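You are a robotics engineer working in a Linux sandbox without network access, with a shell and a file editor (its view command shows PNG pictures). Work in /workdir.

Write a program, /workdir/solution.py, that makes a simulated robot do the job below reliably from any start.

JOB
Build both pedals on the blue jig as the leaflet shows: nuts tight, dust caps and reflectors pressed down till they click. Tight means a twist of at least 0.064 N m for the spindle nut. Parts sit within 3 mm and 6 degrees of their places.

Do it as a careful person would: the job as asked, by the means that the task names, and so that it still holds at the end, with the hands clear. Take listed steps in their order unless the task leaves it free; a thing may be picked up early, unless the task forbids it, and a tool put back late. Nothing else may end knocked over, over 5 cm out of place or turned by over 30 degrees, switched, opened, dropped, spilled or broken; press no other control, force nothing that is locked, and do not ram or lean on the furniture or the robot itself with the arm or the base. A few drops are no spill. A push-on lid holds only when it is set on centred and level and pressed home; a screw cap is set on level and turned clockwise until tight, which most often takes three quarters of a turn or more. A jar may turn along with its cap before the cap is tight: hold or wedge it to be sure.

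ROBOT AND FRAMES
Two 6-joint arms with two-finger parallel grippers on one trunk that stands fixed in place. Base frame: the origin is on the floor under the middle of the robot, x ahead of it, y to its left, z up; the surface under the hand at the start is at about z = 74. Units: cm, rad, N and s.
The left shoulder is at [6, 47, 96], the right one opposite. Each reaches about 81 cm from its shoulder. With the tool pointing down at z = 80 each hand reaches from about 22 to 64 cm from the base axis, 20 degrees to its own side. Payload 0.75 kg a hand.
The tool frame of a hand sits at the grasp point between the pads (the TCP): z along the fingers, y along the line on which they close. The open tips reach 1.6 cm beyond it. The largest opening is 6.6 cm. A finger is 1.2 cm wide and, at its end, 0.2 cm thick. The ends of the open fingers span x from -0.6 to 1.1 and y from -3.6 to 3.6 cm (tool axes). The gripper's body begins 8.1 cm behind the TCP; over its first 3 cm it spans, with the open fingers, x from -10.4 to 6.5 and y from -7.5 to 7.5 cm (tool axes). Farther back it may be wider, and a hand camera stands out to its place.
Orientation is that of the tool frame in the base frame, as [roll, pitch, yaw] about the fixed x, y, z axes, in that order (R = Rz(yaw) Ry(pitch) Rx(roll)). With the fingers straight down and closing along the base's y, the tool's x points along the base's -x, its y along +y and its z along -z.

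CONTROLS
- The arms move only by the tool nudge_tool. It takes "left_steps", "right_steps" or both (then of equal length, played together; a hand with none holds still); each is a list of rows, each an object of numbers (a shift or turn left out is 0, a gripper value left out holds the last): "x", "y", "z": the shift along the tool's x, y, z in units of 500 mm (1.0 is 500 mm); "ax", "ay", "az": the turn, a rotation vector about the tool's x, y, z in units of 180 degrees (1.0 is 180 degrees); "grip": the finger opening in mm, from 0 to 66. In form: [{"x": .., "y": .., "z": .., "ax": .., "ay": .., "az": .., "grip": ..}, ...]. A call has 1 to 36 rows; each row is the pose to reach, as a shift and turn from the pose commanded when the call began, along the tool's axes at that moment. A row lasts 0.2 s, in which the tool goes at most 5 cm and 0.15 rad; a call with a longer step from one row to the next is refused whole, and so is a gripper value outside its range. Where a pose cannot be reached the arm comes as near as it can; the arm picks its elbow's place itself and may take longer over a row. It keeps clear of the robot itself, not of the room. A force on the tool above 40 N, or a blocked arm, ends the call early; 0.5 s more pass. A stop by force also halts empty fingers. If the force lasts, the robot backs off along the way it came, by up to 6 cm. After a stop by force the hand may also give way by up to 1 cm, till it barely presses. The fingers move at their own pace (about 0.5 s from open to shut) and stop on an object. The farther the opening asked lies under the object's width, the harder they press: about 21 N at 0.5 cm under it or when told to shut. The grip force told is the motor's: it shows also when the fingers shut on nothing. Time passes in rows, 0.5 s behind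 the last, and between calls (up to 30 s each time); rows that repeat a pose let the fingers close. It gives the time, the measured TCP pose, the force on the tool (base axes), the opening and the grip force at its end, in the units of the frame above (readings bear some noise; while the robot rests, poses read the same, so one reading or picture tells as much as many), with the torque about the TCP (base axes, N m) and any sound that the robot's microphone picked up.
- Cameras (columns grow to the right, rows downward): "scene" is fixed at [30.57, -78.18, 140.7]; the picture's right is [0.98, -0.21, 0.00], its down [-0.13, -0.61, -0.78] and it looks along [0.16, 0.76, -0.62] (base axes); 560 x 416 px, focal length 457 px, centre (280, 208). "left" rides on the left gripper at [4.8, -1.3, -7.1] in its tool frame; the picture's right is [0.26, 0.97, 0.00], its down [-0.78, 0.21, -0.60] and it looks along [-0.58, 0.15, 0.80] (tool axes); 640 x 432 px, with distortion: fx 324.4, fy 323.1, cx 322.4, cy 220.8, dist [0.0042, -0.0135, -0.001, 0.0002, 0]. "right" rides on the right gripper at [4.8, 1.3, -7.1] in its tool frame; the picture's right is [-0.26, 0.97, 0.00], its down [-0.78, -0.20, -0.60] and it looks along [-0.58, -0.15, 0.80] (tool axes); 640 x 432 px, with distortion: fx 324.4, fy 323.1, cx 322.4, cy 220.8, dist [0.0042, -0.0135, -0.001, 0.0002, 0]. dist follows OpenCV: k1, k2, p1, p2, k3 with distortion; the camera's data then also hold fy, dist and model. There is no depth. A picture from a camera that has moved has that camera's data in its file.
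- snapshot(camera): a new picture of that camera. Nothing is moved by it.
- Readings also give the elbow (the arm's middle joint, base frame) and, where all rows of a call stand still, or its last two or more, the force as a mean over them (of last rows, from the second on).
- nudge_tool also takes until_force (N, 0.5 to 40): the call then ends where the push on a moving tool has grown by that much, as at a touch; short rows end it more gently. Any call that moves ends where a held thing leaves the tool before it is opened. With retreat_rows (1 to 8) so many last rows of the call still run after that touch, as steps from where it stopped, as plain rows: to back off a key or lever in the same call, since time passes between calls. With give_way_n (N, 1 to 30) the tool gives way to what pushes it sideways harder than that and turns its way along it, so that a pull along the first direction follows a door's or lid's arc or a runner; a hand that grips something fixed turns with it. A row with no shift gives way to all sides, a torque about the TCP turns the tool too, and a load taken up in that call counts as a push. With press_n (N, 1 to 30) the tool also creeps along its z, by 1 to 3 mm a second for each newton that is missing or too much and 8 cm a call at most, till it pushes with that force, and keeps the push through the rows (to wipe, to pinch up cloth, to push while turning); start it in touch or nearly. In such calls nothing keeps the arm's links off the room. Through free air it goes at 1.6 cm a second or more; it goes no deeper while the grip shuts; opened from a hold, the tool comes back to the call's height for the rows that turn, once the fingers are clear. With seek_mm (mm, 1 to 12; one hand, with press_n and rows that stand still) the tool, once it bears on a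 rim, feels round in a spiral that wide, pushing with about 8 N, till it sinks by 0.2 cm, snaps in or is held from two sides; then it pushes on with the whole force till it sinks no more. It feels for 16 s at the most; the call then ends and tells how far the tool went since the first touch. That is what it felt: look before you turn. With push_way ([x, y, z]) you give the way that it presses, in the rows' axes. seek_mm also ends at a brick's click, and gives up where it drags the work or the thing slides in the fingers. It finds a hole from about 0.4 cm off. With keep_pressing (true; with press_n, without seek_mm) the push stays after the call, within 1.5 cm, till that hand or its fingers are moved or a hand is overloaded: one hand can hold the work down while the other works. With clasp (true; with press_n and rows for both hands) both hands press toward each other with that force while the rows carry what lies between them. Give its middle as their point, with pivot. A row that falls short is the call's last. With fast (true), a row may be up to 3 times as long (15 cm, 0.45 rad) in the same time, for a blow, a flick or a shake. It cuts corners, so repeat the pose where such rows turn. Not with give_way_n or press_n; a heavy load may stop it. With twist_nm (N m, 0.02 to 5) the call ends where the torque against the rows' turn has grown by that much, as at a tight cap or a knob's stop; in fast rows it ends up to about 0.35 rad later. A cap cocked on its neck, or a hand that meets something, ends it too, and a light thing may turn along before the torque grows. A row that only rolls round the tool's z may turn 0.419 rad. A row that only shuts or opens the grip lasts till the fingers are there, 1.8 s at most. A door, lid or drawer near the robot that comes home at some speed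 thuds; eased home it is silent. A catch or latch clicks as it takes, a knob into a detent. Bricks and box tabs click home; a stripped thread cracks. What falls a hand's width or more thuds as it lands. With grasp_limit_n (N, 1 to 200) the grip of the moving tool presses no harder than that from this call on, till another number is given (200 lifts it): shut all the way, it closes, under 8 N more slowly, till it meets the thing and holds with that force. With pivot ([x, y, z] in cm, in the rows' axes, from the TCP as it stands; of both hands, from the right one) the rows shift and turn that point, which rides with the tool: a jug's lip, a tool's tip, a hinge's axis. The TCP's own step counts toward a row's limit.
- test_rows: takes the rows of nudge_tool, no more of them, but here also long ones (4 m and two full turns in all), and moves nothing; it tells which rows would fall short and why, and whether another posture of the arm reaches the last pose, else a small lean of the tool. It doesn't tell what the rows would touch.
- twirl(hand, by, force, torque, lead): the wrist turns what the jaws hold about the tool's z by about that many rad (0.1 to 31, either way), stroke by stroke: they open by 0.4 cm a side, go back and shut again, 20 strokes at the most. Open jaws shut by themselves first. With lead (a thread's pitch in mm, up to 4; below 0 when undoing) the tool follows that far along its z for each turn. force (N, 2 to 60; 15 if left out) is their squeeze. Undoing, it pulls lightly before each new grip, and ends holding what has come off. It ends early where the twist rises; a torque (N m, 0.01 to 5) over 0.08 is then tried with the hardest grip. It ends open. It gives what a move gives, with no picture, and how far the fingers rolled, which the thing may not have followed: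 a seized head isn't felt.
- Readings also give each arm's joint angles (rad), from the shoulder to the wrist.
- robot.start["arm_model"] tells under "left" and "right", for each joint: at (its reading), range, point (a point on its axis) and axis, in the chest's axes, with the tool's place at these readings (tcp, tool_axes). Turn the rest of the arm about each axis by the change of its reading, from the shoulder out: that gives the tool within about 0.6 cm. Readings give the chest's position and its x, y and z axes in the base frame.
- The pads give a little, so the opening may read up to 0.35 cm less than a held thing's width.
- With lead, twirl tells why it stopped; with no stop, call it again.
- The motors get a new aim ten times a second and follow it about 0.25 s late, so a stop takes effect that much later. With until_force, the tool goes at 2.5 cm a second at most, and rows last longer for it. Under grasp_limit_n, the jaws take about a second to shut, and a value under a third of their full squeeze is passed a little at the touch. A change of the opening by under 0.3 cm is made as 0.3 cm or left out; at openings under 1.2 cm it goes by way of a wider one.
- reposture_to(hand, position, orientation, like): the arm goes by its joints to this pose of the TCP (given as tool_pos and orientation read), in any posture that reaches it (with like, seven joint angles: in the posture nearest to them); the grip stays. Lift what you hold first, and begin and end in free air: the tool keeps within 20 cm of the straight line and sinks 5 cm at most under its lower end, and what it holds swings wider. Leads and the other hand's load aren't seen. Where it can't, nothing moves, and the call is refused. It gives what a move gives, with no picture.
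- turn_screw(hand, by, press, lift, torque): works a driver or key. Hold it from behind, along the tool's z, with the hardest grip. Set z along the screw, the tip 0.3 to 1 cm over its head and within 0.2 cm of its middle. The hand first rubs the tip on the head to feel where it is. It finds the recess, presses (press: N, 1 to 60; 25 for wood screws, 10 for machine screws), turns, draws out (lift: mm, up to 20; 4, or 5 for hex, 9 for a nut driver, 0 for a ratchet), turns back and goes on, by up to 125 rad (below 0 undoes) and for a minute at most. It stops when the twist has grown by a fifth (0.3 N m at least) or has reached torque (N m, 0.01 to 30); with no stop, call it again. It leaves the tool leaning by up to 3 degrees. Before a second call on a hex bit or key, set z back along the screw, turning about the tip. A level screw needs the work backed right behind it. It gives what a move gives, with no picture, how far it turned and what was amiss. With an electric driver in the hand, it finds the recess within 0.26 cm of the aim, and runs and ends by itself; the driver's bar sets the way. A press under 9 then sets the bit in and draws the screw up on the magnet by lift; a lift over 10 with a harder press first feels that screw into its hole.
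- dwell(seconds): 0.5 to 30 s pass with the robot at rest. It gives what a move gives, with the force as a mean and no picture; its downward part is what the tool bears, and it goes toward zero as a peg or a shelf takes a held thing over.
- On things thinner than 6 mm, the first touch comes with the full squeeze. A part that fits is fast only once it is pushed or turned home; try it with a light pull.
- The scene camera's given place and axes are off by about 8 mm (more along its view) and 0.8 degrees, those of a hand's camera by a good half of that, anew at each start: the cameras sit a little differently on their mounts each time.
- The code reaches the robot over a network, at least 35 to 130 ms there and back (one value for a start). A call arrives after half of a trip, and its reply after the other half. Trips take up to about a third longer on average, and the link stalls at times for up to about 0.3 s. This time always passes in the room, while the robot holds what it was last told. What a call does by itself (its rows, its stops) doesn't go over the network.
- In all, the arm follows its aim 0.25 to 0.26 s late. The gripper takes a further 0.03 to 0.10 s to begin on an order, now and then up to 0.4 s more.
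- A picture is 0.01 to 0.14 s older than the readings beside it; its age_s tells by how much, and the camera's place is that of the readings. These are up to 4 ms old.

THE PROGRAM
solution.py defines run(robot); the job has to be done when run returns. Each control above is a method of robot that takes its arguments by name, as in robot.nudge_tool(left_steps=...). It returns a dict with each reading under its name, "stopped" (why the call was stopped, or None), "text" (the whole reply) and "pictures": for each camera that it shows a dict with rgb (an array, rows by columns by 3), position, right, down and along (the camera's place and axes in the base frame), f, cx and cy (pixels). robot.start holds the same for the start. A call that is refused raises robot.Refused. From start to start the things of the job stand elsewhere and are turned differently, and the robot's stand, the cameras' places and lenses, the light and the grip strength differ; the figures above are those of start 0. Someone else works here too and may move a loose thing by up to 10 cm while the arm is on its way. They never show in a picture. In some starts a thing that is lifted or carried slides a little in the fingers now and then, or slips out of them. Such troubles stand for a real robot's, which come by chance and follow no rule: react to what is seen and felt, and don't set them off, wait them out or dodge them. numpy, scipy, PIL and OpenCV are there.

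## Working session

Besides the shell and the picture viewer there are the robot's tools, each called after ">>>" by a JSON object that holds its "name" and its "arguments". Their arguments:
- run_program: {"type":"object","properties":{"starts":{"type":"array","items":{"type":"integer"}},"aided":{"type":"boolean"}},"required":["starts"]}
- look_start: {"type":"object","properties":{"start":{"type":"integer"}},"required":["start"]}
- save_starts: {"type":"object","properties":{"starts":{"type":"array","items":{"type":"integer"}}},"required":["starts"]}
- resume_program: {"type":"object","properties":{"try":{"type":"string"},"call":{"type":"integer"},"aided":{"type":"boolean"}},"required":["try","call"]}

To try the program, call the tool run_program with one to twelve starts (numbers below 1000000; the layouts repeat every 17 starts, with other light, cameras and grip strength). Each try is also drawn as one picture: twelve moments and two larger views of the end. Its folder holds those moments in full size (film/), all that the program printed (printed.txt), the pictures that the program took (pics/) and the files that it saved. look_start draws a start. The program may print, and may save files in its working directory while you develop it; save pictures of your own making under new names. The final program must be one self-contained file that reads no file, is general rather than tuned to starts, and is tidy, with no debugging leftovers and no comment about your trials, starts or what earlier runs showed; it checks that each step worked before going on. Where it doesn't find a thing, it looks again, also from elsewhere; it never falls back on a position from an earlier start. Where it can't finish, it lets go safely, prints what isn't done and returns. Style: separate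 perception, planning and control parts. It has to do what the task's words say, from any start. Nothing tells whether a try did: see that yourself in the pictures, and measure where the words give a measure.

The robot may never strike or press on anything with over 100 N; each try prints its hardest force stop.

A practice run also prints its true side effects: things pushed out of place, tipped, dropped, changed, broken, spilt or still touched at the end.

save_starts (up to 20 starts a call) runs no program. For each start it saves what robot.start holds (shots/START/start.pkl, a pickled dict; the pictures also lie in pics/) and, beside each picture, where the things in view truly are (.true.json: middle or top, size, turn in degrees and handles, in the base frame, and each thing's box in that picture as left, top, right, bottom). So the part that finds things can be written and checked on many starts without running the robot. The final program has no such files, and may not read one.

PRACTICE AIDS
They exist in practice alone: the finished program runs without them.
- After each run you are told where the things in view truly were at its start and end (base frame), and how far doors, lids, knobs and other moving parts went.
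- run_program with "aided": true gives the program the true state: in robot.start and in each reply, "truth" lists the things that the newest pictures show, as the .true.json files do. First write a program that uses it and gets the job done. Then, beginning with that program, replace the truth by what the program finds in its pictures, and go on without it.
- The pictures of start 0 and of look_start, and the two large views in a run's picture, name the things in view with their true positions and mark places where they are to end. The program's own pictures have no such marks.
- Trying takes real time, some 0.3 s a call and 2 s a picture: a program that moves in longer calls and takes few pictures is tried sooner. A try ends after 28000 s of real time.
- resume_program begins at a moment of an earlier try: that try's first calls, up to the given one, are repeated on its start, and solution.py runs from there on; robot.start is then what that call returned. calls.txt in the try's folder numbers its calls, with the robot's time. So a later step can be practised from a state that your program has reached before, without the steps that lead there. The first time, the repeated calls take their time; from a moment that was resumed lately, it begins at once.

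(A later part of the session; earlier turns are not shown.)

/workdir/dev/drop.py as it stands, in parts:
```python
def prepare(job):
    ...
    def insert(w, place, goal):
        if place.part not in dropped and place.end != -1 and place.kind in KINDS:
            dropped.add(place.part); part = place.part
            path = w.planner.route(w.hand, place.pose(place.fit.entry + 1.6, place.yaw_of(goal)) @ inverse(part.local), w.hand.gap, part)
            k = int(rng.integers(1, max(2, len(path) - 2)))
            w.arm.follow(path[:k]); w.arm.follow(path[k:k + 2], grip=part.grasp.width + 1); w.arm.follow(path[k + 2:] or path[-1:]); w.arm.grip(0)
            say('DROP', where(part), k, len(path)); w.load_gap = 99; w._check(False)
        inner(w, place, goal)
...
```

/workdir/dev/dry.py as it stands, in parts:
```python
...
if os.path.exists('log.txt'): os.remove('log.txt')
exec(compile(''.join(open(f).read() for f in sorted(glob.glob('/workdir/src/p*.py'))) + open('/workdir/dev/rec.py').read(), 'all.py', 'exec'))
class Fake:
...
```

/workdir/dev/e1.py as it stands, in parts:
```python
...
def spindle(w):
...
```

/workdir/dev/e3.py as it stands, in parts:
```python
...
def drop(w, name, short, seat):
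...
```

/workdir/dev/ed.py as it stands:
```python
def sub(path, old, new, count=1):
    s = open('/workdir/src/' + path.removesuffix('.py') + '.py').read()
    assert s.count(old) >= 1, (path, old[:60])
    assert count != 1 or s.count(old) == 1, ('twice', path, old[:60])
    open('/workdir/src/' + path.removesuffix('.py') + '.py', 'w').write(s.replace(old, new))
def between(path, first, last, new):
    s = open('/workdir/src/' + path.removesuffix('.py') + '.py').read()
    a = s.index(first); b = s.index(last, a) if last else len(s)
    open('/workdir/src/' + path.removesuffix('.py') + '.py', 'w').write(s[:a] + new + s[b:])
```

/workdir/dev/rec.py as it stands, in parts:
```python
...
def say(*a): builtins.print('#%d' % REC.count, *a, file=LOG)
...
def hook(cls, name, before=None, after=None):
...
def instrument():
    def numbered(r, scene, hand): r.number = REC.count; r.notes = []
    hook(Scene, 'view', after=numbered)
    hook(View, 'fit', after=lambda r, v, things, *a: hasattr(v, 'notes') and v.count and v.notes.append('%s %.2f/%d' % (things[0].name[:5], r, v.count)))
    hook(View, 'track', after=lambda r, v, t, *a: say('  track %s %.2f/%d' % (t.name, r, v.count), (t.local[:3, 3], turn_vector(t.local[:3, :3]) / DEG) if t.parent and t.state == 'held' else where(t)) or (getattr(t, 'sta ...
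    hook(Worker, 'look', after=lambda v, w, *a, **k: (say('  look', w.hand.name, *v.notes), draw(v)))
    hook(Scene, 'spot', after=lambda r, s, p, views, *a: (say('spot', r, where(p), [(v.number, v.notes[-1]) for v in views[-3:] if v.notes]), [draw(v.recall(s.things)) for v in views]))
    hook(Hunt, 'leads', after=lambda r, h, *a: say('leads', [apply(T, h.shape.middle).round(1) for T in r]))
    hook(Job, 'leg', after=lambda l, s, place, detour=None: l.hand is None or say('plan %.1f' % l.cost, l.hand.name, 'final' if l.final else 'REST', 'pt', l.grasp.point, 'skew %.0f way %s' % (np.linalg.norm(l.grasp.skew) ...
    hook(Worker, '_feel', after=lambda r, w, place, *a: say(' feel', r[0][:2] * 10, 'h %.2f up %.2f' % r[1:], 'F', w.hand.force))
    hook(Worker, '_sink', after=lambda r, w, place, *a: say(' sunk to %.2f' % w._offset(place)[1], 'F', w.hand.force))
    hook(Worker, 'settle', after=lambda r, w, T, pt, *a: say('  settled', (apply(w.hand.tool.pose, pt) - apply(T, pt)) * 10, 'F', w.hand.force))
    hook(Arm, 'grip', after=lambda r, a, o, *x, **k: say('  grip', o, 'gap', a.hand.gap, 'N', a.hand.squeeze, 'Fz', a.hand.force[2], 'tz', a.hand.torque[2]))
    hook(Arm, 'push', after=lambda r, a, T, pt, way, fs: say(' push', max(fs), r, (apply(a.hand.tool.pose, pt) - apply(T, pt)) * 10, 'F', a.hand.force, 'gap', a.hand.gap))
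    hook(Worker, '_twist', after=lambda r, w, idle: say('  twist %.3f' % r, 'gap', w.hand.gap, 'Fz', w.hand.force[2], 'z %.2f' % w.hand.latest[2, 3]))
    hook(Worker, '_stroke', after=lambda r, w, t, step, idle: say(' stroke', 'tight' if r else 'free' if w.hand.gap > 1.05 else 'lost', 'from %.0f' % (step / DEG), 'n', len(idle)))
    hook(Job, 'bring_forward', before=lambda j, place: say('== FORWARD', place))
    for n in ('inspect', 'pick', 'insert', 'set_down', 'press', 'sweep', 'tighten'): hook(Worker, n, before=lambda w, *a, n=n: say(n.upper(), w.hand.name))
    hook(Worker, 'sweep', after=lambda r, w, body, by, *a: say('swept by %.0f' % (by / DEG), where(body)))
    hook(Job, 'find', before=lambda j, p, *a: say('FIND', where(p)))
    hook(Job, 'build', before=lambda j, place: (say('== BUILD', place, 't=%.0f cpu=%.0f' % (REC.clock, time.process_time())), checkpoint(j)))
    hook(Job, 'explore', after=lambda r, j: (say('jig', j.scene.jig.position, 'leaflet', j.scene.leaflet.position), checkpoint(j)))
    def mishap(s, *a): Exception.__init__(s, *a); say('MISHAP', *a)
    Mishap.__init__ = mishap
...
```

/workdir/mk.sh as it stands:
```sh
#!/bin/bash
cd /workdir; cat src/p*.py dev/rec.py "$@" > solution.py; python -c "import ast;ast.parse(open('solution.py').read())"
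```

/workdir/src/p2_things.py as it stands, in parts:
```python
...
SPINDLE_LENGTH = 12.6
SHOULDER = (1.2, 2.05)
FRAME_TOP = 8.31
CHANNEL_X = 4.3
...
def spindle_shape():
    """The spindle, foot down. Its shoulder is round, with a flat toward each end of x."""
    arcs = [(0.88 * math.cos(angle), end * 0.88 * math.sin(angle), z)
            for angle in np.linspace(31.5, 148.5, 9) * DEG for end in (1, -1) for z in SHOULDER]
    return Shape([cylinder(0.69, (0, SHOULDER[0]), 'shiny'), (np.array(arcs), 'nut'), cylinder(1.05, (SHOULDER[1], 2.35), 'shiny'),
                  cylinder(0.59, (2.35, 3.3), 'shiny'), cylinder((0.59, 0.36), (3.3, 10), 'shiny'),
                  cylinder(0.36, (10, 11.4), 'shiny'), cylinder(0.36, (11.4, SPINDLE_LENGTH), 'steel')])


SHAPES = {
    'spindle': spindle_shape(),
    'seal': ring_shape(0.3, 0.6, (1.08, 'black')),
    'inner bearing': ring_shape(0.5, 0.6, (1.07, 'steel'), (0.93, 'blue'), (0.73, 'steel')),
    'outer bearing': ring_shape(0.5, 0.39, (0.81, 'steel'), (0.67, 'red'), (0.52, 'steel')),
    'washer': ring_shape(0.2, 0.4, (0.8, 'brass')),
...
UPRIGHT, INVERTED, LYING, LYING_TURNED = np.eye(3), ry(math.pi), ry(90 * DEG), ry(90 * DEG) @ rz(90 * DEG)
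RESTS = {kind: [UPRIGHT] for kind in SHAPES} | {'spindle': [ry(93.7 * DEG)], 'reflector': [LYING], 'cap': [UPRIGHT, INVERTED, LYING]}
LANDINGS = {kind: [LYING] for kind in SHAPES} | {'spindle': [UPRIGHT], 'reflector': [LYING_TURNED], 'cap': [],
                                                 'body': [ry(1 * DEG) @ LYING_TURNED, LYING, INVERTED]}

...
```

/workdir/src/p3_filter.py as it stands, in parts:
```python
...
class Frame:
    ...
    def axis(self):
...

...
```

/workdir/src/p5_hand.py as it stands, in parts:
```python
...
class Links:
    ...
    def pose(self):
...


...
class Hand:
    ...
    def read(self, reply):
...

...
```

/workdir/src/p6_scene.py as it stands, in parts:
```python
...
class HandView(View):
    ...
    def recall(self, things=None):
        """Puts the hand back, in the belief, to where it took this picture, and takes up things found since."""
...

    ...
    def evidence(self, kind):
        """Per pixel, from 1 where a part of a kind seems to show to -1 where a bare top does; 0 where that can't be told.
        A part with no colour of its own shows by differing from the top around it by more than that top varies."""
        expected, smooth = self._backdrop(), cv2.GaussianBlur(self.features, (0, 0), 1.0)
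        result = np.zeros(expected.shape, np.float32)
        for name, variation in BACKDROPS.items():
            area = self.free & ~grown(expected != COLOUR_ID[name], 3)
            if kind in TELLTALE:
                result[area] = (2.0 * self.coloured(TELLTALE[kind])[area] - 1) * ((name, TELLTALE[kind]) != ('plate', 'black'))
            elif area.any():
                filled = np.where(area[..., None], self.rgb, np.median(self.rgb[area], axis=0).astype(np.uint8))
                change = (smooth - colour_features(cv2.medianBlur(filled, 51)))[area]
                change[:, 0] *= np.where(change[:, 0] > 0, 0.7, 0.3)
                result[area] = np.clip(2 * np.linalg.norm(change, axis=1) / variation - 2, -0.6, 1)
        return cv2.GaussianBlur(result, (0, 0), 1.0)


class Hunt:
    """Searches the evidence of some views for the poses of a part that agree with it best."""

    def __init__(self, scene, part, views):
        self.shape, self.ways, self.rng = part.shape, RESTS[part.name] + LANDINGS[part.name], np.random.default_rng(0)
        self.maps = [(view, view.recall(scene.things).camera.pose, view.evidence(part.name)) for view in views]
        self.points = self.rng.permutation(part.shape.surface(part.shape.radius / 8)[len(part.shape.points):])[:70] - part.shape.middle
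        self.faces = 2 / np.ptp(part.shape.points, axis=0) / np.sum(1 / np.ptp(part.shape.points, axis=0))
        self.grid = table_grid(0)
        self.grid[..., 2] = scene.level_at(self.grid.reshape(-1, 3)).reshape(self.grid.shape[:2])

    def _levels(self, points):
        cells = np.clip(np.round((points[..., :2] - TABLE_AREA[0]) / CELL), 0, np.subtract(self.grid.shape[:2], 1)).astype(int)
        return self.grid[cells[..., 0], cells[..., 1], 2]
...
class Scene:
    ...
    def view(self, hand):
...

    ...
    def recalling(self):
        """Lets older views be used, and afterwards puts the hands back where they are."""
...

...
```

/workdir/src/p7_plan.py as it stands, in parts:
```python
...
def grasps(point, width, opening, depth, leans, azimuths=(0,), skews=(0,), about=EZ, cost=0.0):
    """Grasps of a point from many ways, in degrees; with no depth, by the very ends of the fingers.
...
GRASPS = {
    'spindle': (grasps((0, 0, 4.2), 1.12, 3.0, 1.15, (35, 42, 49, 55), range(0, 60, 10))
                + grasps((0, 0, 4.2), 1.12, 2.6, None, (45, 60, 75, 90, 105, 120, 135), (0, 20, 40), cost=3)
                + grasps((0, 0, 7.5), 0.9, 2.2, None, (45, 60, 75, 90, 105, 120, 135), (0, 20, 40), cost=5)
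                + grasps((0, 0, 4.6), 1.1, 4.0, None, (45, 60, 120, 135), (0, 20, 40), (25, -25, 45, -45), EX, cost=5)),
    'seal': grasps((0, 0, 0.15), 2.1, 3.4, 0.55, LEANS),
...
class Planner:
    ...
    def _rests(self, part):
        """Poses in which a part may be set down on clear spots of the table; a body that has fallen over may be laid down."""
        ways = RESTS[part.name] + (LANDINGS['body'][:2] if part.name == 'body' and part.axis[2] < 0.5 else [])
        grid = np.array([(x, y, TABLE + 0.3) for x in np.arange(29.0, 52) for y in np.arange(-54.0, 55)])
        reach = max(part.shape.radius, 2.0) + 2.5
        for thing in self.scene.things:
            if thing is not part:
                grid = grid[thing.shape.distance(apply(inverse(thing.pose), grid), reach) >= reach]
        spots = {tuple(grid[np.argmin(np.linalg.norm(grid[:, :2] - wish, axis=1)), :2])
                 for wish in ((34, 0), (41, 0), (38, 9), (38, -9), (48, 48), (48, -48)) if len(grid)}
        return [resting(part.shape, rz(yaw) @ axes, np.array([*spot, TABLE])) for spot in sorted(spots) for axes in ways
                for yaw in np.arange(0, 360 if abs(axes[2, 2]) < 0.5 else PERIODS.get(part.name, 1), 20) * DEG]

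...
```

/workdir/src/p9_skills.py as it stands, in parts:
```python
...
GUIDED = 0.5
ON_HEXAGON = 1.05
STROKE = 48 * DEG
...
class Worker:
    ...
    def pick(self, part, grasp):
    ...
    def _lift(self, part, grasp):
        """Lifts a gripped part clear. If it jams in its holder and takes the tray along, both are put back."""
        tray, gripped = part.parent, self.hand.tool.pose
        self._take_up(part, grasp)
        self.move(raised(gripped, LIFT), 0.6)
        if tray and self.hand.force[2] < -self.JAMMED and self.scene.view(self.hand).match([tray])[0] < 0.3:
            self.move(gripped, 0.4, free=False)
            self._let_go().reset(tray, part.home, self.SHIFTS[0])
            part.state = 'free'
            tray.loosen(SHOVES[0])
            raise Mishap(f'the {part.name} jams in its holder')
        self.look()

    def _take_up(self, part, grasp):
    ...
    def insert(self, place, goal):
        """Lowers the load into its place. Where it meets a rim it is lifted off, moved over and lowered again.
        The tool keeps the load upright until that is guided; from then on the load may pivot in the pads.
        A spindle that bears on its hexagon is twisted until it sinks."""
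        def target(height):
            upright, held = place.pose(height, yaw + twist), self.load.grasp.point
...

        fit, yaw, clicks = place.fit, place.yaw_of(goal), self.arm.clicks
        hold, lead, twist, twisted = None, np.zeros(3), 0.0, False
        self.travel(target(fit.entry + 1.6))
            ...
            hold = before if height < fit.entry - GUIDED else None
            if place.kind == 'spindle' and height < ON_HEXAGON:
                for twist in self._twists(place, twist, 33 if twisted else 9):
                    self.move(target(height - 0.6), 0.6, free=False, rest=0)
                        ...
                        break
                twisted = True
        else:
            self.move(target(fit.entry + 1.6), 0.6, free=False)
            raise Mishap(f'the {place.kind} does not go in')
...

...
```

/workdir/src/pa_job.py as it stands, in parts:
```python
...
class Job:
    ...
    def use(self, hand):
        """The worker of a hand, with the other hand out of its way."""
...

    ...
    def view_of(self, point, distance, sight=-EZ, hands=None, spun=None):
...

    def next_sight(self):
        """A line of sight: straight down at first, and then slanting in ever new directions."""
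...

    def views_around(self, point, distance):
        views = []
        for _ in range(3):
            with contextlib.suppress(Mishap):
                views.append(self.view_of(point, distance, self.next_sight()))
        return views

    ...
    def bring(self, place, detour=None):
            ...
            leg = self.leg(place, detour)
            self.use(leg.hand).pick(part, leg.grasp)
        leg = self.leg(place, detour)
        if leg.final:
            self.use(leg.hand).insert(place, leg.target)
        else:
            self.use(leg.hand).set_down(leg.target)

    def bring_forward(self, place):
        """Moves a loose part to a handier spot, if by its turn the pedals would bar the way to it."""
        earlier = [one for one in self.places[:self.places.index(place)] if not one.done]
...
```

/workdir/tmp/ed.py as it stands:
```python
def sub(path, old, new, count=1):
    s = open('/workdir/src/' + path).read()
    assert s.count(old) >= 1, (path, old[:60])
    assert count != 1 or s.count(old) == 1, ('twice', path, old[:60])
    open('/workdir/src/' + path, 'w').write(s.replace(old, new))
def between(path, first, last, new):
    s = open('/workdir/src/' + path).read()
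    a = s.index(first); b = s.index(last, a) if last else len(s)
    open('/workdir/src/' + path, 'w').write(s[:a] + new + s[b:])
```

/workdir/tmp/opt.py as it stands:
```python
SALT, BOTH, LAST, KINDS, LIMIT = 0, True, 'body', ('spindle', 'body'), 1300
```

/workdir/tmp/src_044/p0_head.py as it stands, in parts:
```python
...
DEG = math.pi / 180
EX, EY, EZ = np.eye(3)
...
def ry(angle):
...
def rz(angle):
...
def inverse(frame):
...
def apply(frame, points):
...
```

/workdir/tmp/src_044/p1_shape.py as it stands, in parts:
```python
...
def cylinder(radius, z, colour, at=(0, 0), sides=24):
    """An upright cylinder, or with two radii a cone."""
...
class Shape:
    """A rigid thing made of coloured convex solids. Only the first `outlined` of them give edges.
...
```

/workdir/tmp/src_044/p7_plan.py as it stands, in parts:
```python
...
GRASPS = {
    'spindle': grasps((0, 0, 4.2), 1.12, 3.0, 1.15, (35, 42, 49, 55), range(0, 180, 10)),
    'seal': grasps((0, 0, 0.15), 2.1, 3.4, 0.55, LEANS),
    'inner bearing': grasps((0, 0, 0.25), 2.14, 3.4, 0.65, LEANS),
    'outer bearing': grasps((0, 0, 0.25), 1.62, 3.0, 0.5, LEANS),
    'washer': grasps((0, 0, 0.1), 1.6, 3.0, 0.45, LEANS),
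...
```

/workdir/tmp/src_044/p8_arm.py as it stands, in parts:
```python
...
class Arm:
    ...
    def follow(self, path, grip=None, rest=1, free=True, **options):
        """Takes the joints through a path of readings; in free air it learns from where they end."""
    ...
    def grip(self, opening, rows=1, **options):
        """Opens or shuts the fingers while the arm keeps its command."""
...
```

View /workdir/tmp/a.png

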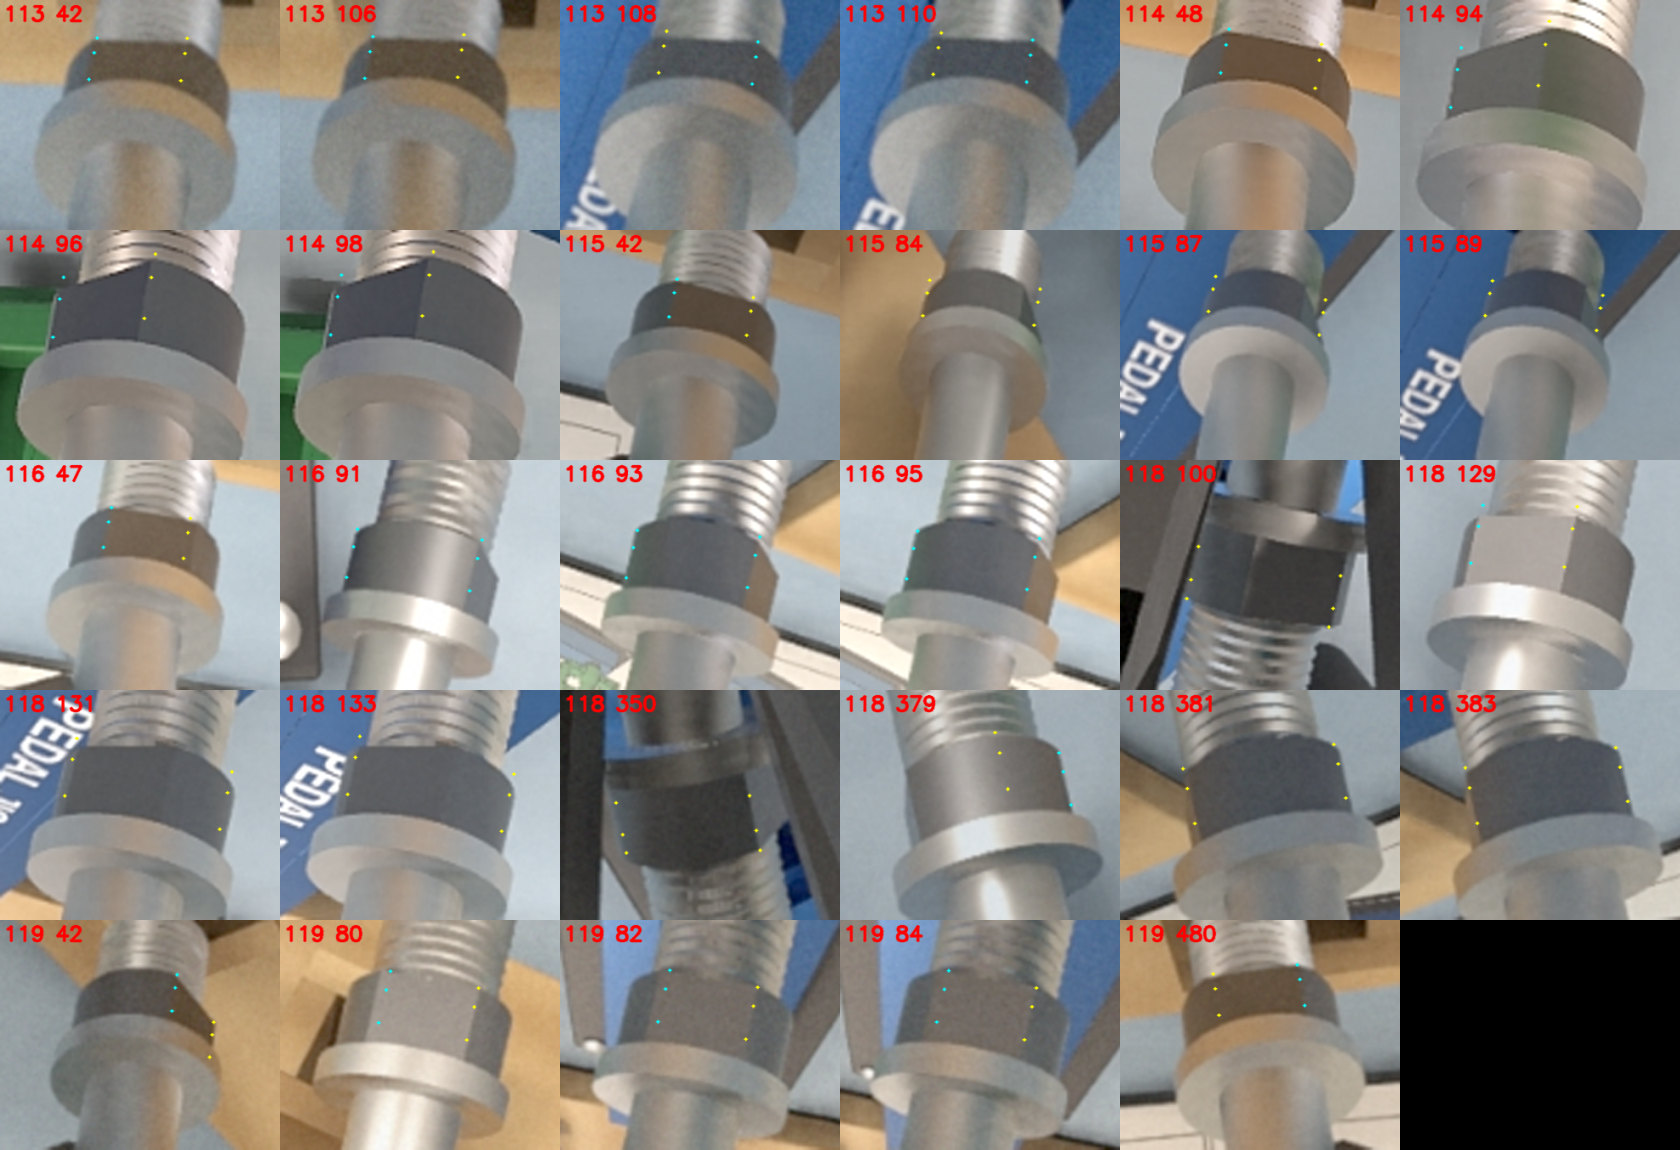

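```bash
cd /workdir; cut -c1-200 runs/045_start112/log.txt | head -30; echo ====; cut -c1-200 runs/045_start117/log.txt | sed -n '8,75p'
```

```text
#27 Traceback (most recent call last):
  File "solution.py", line 2563, in run
    try: job.work()
         ~~~~~~~~^^
  File "solution.py", line 2447, in work
    if not self.places and not self.attempt(self.explore):
                               ~~~~~~~~~~~~^^^^^^^^^^^^^^
  File "solution.py", line 2228, in attempt
    action(*arguments)
    ~~~~~~^^^^^^^^^^^^
  File "solution.py", line 2526, in f
    r = inner(*a, **k)
  File "solution.py", line 2526, in f
    r = inner(*a, **k)
  File "solution.py", line 2268, in explore
    if not scene.lay_out(views):
           ~~~~~~~~~~~~~^^^^^^^
  File "solution.py", line 1159, in lay_out
    supports = [self.anchor(view.recall(self.things)) for view in views]
                ~~~~~~~~~~~^^^^^^^^^^^^^^^^^^^^^^^^^^
  File "solution.py", line 1137, in anchor
    view.track(base, SHOVES, pose(apply(base.pose, base.shape.middle)), 0.65)
    ~~~~~~~~~~^^^^^^^^^^^^^^^^^^^^^^^^^^^^^^^^^^^^^^^^^^^^^^^^^^^^^^^^^^^^^^^
  File "solution.py", line 2527, in f
    if after: after(r, *a, **k)
              ~~~~~^^^^^^^^^^^^
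  File "solution.py", line 2536, in <lambda>
    hook(View, 'track', after=lambda r, v, t, *a: say('  track %s %.2f/%d' % (t.name, r, v.count), (t.local[:3, 3], turn_vector(t.local[:3, :3]) / DEG) if t.parent and t.state == 'held' else where(t))
                                                                                                                                                                                               ~~~~~^^^
  File "solution.py", line 2531, in where
====
#27 == BUILD the left pedal's spindle t=38 cpu=56
#27 plan 1.0 left final pt [0.  0.  4.2] skew 0 way 0 az -35 lean 35 at [68.3 26.5 80.2] -> az -61 lean 35 at [54.1  7.4 80.5]
#28 INSPECT left
#30   look left tray 0.99/211
#30   track spindle 0.81/195 spindle free [68.4 26.5 81.7] tilt 0 yaw 25
#30 plan 1.0 left final pt [0.  0.  4.2] skew 0 way 0 az -35 lean 35 at [68.3 26.5 80.2] -> az -61 lean 35 at [54.1  7.4 80.5]
#30 PICK left
#32   look left tray 0.99/233
#32   track spindle 0.81/250 spindle free [68.4 26.5 81.7] tilt 0 yaw 25
#34   look left tray 0.89/220
#34   track spindle 0.77/278 spindle free [68.4 26.5 81.7] tilt 0 yaw 25
#38   settled [ 0.62 -1.15  1.61] F [-3.3  1.   1.3]
#39   look left tray 0.90/206
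#39   track spindle 0.87/247 spindle free [68.4 26.5 81.7] tilt 0 yaw 25
#44   settled [-0.05 -0.21 -0.19] F [ 4.5 -0.4 -3. ]
#45   grip 0 gap 1.1 N 22.0 Fz 0.5 tz 0.02
#47   track spindle 0.80/292 (array([2.7 , 0.05, 4.07]), array([ -74.45, -128.82,   24.01]))
#47   look left tray 0.97/171
#47 plan 0.4 left final pt [0.  0.  4.2] skew 0 way 0 az -37 lean 35 at [68.4 26.4 83.1] -> az -62 lean 34 at [54.1  7.4 80.5]
#51   grip 0 gap 0.01 N 20.5 Fz 5.1 tz -0.19
#51 DROP spindle held [56.   8.7 86.4] tilt 3 yaw 0 2 11
#51 MISHAP the spindle has left the fingers
#51 PRINT Mishap: the spindle has left the fingers.
#51 == BUILD the left pedal's spindle t=98 cpu=59
#53 Traceback (most recent call last):
  File "solution.py", line 2563, in run
    try: job.work()
         ~~~~~~~~^^
  File "solution.py", line 2455, in work
    self.attempt(self.build, place)
    ~~~~~~~~~~~~^^^^^^^^^^^^^^^^^^^
  File "solution.py", line 2228, in attempt
    action(*arguments)
    ~~~~~~^^^^^^^^^^^^
  File "solution.py", line 2526, in f
    r = inner(*a, **k)
  File "solution.py", line 2526, in f
    r = inner(*a, **k)
  File "solution.py", line 2327, in build
    self.bring(place)
    ~~~~~~~~~~^^^^^^^
  File "solution.py", line 2357, in bring
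    if self.sits(place):
       ~~~~~~~~~^^^^^^^
  File "solution.py", line 2312, in sits
    view = self.view_of(apply(seat, part.shape.middle), 11 + part.shape.radius, sight, spun=place.pedal.body)
  File "solution.py", line 2240, in view_of
    return worker.look(spun=spun) if self.scene.fixed else self.scene.view(hand)
           ~~~~~~~~~~~^^^^^^^^^^^
  File "solution.py", line 2526, in f
    r = inner(*a, **k)
  File "solution.py", line 1881, in look
    self.scene.anchor(view, [skip, spun])
    ~~~~~~~~~~~~~~~~~^^^^^^^^^^^^^^^^^^^^
  File "solution.py", line 1137, in anchor
    view.track(base, SHOVES, pose(apply(base.pose, base.shape.middle)), 0.65)
    ~~~~~~~~~~^^^^^^^^^^^^^^^^^^^^^^^^^^^^^^^^^^^^^^^^^^^^^^^^^^^^^^^^^^^^^^^
  File "solution.py", line 2527, in f
    if after: after(r, *a, **k)
              ~~~~~^^^^^^^^^^^^
  File "solution.py", line 2536, in <lambda>
    hook(View, 'track', after=lambda r, v, t, *a: say('  track %s %.2f/%d' % (t.name, r, v.count), (t.local[:3, 3], turn_vector(t.local[:3, :3]) / DEG) if t.parent and t.state == 'held' else where(t))
                                                                                                                                                                                               ~~~~~^^^
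  File "solution.py", line 2531, in where
    def where(p): return '%s %s %s tilt %.0f yaw %.0f' % (p.name, p.state, p.centre.round(1), angle_between(p.axis, EZ) / DEG, math.atan2(p.pose[1, 0], p.pose[0, 0]) / DEG)
                                                                  ^^^^^^^
AttributeError: 'Thing' object has no attribute 'state'. Did you mean: 'shape'?
```

```bash
cd /workdir/dev; python - <<'EOF'
from ed import *
sub('p2_things', """    arcs = [(0.88 * math.cos(angle), end * 0.88 * math.sin(angle), z)
            for angle in np.linspace(31.5, 148.5, 9) * DEG for end in (1, -1) for z in SHOULDER]
    return Shape([cylinder(0.69, (0, SHOULDER[0]), 'shiny'), (np.array(arcs), 'nut'), cylinder(1.05, (SHOULDER[1], 2.35), 'shiny'),
""", """    arcs = [(*rz(angle)[:2, 0] * end * SHOULDER_RADIUS, z)
            for angle in np.linspace(HALF_FLAT, math.pi - HALF_FLAT, 9) for end in (1, -1) for z in (1.2, 2.05)]
    return Shape([cylinder(0.69, (0, 1.2), 'shiny'), (np.array(arcs), 'nut'), cylinder(1.05, (2.05, 2.35), 'shiny'),
""")
sub('p2_things', "SHOULDER = (1.2, 2.05)\n", "SHOULDER_RADIUS = 0.88\nHALF_FLAT = 31.5 * DEG\n")
sub('p2_things', """RESTS = {kind: [UPRIGHT] for kind in SHAPES} | {'spindle': [ry(93.7 * DEG)], 'reflector': [LYING], 'cap': [UPRIGHT, INVERTED, LYING]}
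LANDINGS = {kind: [LYING] for kind in SHAPES} | {'spindle': [UPRIGHT], 'reflector': [LYING_TURNED], 'cap': [],
""", """RESTS = {kind: [UPRIGHT] for kind in SHAPES} | {'spindle': [ry(93.7 * DEG), UPRIGHT], 'reflector': [LYING],
                                                'cap': [UPRIGHT, INVERTED, LYING]}
LANDINGS = {kind: [LYING] for kind in SHAPES} | {'spindle': [], 'reflector': [LYING_TURNED], 'cap': [],
""")
sub('p6_scene', """        return cv2.GaussianBlur(result, (0, 0), 1.0)

""", """        return cv2.GaussianBlur(result, (0, 0), 1.0)

    def shading_errors(self, spindle, rolls):
        \"\"\"How badly each roll of a spindle explains the light across its shoulder: even on the flats, smooth elsewhere.\"\"\"
        eye, across = apply(inverse(spindle.pose), self.camera.position), np.linspace(-0.93, 0.93, 60)
        angles = math.atan2(eye[1], eye[0]) + np.arcsin(across)
        points = np.array([[SHOULDER_RADIUS * rz(angle)[:, 0] + z * EZ for angle in angles] for z in np.linspace(1.4, 1.75, 12)])
        pixels = self.pixels(apply(spindle.pose, points)).astype(np.float32)
        light, errors = cv2.remap(self.features, pixels, None, cv2.INTER_LINEAR).mean(0), []
        for roll in rolls:
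            flats = [np.clip(0.5 + (np.cos(angles - roll) * end - math.cos(HALF_FLAT)) / 0.05, 0, 1) for end in (1, -1)]
            terms = np.column_stack([*flats, np.vander(across, 5) * (1 - sum(flats))[:, None]])
            errors.append(np.sum((light - terms @ np.linalg.lstsq(terms, light, rcond=1e-4)[0]) ** 2))
        return np.log(np.array(errors) + 1e-4)

""")
sub('p6_scene', """        part.state = 'free'
        return True

    @staticmethod
    def confirms""", """        if part.name == 'spindle':
            self.find_flats(part, views)
        part.state = 'free'
        return True

    @staticmethod
    def find_flats(spindle, views):
        \"\"\"Rolls a spindle about its axis to where some views show its flats.\"\"\"
        rolls = np.arange(-90, 90, 2) * DEG
        errors = sum(view.recall().shading_errors(spindle, rolls) for view in views)
        spindle.local = spindle.local @ pose(axes=rz(rolls[np.argmin(errors + 0.01 * np.abs(rolls))]))

    @staticmethod
    def confirms""")
sub('p7_plan', """(35, 42, 49, 55), range(0, 60, 10))
                + grasps((0, 0, 4.2), 1.12, 2.6, None, (45, 60, 75, 90, 105, 120, 135), (0, 20, 40), cost=3)
                + grasps((0, 0, 7.5), 0.9, 2.2, None, (45, 60, 75, 90, 105, 120, 135), (0, 20, 40), cost=5)
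                + grasps((0, 0, 4.6), 1.1, 4.0, None, (45, 60, 120, 135), (0, 20, 40), (25, -25, 45, -45), EX, cost=5)),""",
"""(35, 42, 49, 55), range(0, 180, 10))
                + grasps((0, 0, 4.2), 1.12, 2.6, None, range(45, 136, 15), range(0, 180, 20), cost=3)
                + grasps((0, 0, 7.5), 0.9, 2.2, None, range(45, 136, 15), range(0, 180, 20), cost=5)
                + grasps((0, 0, 4.6), 1.1, 4.0, None, (45, 60, 120, 135), range(0, 180, 20), (25, -25, 45, -45), EX, cost=5)),""")
sub('p7_plan', """        \"\"\"Poses in which a part may be set down on clear spots of the table; a body that has fallen over may be laid down.\"\"\"
        ways = RESTS[part.name] + (LANDINGS['body'][:2] if part.name == 'body' and part.axis[2] < 0.5 else [])
""", """        \"\"\"Poses in which a part may be set down on clear spots of the table. A body that has fallen over
        may be laid down, and a spindle keeps the side up that is up now.\"\"\"
        ways = RESTS[part.name] + (LANDINGS['body'][:2] if part.name == 'body' and part.axis[2] < 0.5 else [])
        if part.name == 'spindle':
            ways = [axes @ rz(math.atan2(part.pose[2, 1], -part.pose[2, 0])) for axes in ways]
""")
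sub('p9_skills', "ON_HEXAGON = 1.05", "ON_SHOULDER = 1.05")
sub('p9_skills', "height < ON_HEXAGON:", "height < ON_SHOULDER:")
sub('p9_skills', "A spindle that bears on its hexagon is", "A spindle that bears on its shoulder is")
sub('p9_skills', "hold, lead, twist, twisted = None, np.zeros(3), 0.0, False", "hold, lead, twist = None, np.zeros(3), 0.0")
sub('p9_skills', "33 if twisted else 9):", "33 if hop % 4 == 3 else 9):")
sub('p9_skills', """                        break
                twisted = True
""", """                        break
""")
sub('pa_job', """    def views_around(self, point, distance):
        views = []
        for _ in range(3):
            with contextlib.suppress(Mishap):
                views.append(self.view_of(point, distance, self.next_sight()))
""", """    def views_around(self, point, distance, hands=None):
        views = []
        for _ in range(3):
            with contextlib.suppress(Mishap):
                views.append(self.view_of(point, distance, self.next_sight(), hands))
""")
sub('pa_job', """        part = place.part
        if part.state != 'held':
            for lost""", """        part = place.part
        from_holder = part.state == 'free' and part.parent is not None
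        if part.state != 'held':
            for lost""")
sub('pa_job', """            self.use(leg.hand).pick(part, leg.grasp)
        leg = self.leg(place, detour)
""", """            self.use(leg.hand).pick(part, leg.grasp)
        if place.kind == 'spindle' and not from_holder:
            views = self.views_around(place.pose(SPINDLE_LENGTH)[:3, 3], 25, [part.holder])
            if part.state != 'held':
                return
            with self.scene.recalling():
                self.scene.find_flats(part, views)
        leg = self.leg(place, detour)
""")
EOF
cd ..; cat src/p5_hand.py | sed -n 75,140p; grep -n "def apply" -A6 src/p0_head.py
```

```text
def camera_pose(picture):
    axes = np.column_stack([picture['right'], picture['down'], picture['along']])
    return pose(picture['position'], Rotation.from_matrix(axes).as_matrix())


class Hand:
    """The true tool, fingers and camera of one arm, as the readings and the pictures tell them."""

    SLACK = spread(0.05, 0.12)

    def __init__(self, belief, name, start):
        self.name, self.side = name, 1 if name == 'left' else -1
        self.kinematics = Kinematics(self.side)
        self.shoulder = np.array(start['arm_model'][name]['point'][1]) + start['chest position']
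        self.links = Links(Frame(belief, None, pose(self.shoulder), spread(0.4, 0.4)), self.kinematics)
        self.flange = Frame(belief, self.links, pose(), spread(0.1, 0.2))
        self.tool = Frame(belief, self.flange, pose(), self.SLACK)
        self.mount = inverse(self._reading(start)) @ camera_pose(start['pictures'][name])
        self.camera = Frame(belief, self.tool, self.mount, spread(0.4, 0.4))
        self.fingers = [Thing(belief, 'finger', finger_shape(s), self.tool, pose(), spread(0, 0)) for s in (-1, 1)]
        self.read_pose = self.latest = self._reading(start)
        self.gap, self.squeeze, self.force, self.torque = 0.0, 0.0, np.zeros(3), np.zeros(3)
        self.read(start)

    def _reading(self, reply):
        return pose(reply[self.name + '_tool_pos'], Rotation.from_euler('xyz', reply[self.name + '_orientation']).as_matrix())

    def read(self, reply):
        self.gap, self.squeeze = reply[self.name + '_finger_gap'], reply[self.name + '_gripper_force']
        self.force, self.torque = (np.array(reply[self.name + key], float) for key in ('_ft_force', '_torque'))
        self.latest = self._reading(reply)
        self.moved_to(self.latest, self.gap)

    def moved_to(self, reading, gap):
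        """Takes a new reading; what the last pictures told about the slack fades with the way gone."""
        for finger, s in zip(self.fingers, (-1, 1)):
            finger.reset(self.tool, pose(EY * s * gap / 2), spread([0, 0.02, 0], 0))
        way = np.linalg.norm(reading[:3, 3] - self.read_pose[:3, 3]) / 25 + 0.002
        way += np.linalg.norm(turn_vector(reading[:3, :3] @ self.read_pose[:3, :3].T))
        keep, tool = math.exp(-way), self.tool
        tool.local = pose(keep * tool.local[:3, 3], turn(keep * turn_vector(tool.local[:3, :3])))
        tool.belief.cov[tool.rows] *= keep
        tool.belief.cov[:, tool.rows] *= keep
        tool.loosen(self.SLACK * math.sqrt(1 - keep ** 2))
        self.read_pose = reading
        self.links.reading = self.kinematics.solve(shifted(reading, -self.shoulder))

    @property
    def joints(self):
        return self.links.reading

    def joints_for(self, tool):
        """The readings at which the true tool has a pose."""
        local = inverse(self.links.parent.pose) @ tool @ inverse(self.flange.local @ self.tool.local)
        return self.kinematics.solve(local) - self.links.offsets

    def tool_at(self, joints):
        local = self.kinematics.forward(joints + self.links.offsets)[0]
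        return self.links.parent.pose @ local @ self.flange.local @ self.tool.local

    def reaches(self, tool):
        return self.kinematics.allows(self.joints_for(tool))


60:def apply(frame, points):
61-    return np.asarray(points, float) @ frame[:3, :3].T + frame[:3, 3]
62-
63-
64-def shifted(frame, shift):
65-    return pose(frame[:3, 3] + shift, frame[:3, :3])
66-
```

```bash
cd /workdir; python - <<'EOF'
s = open('dev/drop.py').read()
s = s.replace("k = int(rng.integers(1, max(2, len(path) - 2)))", "k = int(rng.integers(min(4, len(path) // 2), max(2, len(path) - 1)))")
s = s.replace("w.arm.follow(path[k + 2:] or path[-1:]); w.arm.grip(0)", "w.arm.grip(part.grasp.width + 2)")
open('dev/drop.py', 'w').write(s)
s = open('dev/rec.py').read()
s = s.replace("    hook(Hunt, 'leads'", "    hook(Scene, 'find_flats', before=lambda p, views: say('flats', [int(2 * np.argmin(v.recall().shading_errors(p, np.arange(-90, 90, 2) * DEG)) - 90) for v in views]))\n    hook(Hunt, 'leads'")
open('dev/rec.py', 'w').write(s)
EOF
echo "SALT, BOTH, LAST, KINDS, LIMIT = 0, True, 'spindle', ('spindle',), 700" > tmp/opt.py
time (echo 3 | xargs -P2 -I{} sh -c 'OMP_NUM_THREADS=1 python dev/dry.py {} > tmp/dry{}.out 2>&1'); tail -3 tmp/dry3.out; cat dev/feas.py | head -30; OMP_NUM_THREADS=1 timeout 400 python dev/feas.py spindle 12 2>&1 | tail -15
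```

```text
Both pedals are built.
"""feas.py kind n: plans for a part dropped at random"""
exec(open('/workdir/dev/fd.py').read())
kind, n = sys.argv[1], int(sys.argv[2]); rng = np.random.default_rng(int(sys.argv[3]) if len(sys.argv) > 3 else 0)
runs = sorted(glob.glob('/workdir/runs/044_*'))
for k in range(n):
    run = runs[k % 10]; job = restore(run + '/ck/%d.pkl' % min(int(f[:-4]) for f in os.listdir(run + '/ck')), None); sc = job.scene
    place = [p for p in job.places if p.kind == kind][k % 2]; part = place.part
    for one in job.places[:job.places.index(place)]:
        one.take(job.IN_LINE if one.kind == 'body' else 0)
        if one.kind == 'body': one.pedal.body = one.part
    a, b = part.centre, place.pedal.seat.position; ways = RESTS[kind] + LANDINGS[kind]
    while True:
        spot = a + rng.uniform() * (b - a) + rng.normal(size=3) * 6; spot[2] = sc.level_at(spot[None])[0]
        w = rng.integers(len(ways)) if kind not in ('spindle',) else 0
        T = resting(part.shape, rz(rng.uniform(0, 6.3)) @ ways[w], spot); pts = apply(raised(T, 0.1), load_points(kind))
        if np.ptp(sc.level_at(pts)) == 0 and spot[2] < 76 and all(t.shape.distance(apply(inverse(t.pose), pts)).min() > 0 for t in sc.things if t is not part): break
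    part.reset(None, T, spread(0, 0)); part.state = 'free'; t = time.time(); l = job.planner.plan(place)
    print('%5.1f %4.1fs' % (l.cost, time.time() - t), w, where(part), 'axis az %.0f' % (math.atan2(T[1, 2], T[0, 2]) / DEG), l.hand and (l.hand.name, 'final' if l.final else 'REST', l.grasp.point.round(1), round(np.linalg.norm(l.grasp.skew) / DEG), att(T @ l.grasp.tool)), flush=True)
 24.7  2.3s 0 spindle free [63.1 11.  74.8] tilt 94 yaw 158 axis az -22 ('left', 'REST', array([0. , 0. , 4.2]), 0, 'az -22 lean 26 at [61.  11.9 76.1]')
  inf  2.4s 0 spindle free [ 72.  -22.8  74.8] tilt 94 yaw 42 axis az -138 None
 11.9  1.6s 0 spindle free [54.1 26.1 76.2] tilt 94 yaw -72 axis az 108 ('left', 'final', array([0. , 0. , 7.5]), 0, 'az -72 lean -34 at [53.5 28.1 76.9]')
  inf  5.9s 0 spindle free [ 63.4 -20.6  74.8] tilt 94 yaw -14 axis az 166 None
  inf  0.8s 0 spindle free [63.8  4.  74.8] tilt 94 yaw 84 axis az -96 None
 25.5  1.5s 0 spindle free [ 61.3 -18.1  74.8] tilt 94 yaw -87 axis az 93 ('right', 'REST', array([0. , 0. , 4.2]), 0, 'az 93 lean -41 at [ 61.5 -21.2  75.6]')
  9.0  1.0s 0 spindle free [55.2 16.4 76.2] tilt 94 yaw 19 axis az -161 ('left', 'final', array([0. , 0. , 4.2]), 0, 'az 19 lean 39 at [57.3 17.2 76.2]')
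 29.4  2.3s 0 spindle free [ 65.3 -14.7  74.8] tilt 94 yaw 148 axis az -32 ('right', 'REST', array([0. , 0. , 4.6]), 25, 'az -5 lean -42 at [ 62.8 -13.8  75.6]')
 10.7  0.7s 0 spindle free [65.8 33.  76.2] tilt 94 yaw -65 axis az 115 ('left', 'final', array([0. , 0. , 4.2]), 0, 'az -65 lean -39 at [66.5 31.5 76.2]')
 13.9  0.2s 0 spindle free [64.  -9.2 74.8] tilt 94 yaw -10 axis az 170 ('right', 'final', array([0. , 0. , 7.5]), 0, 'az 19 lean -34 at [61.9 -9.1 75.5]')
  inf  0.5s 0 spindle free [84.7 21.6 74.8] tilt 94 yaw -121 axis az 59 None
  inf  1.2s 0 spindle free [61.9 -4.6 74.8] tilt 94 yaw 108 axis az -72 None
real	0m28.966s
user	0m28.665s
sys	0m0.251s
```

```bash
cd /workdir; ./mk.sh tmp/opt.py dev/drop.py
```

```text
(no output)
```

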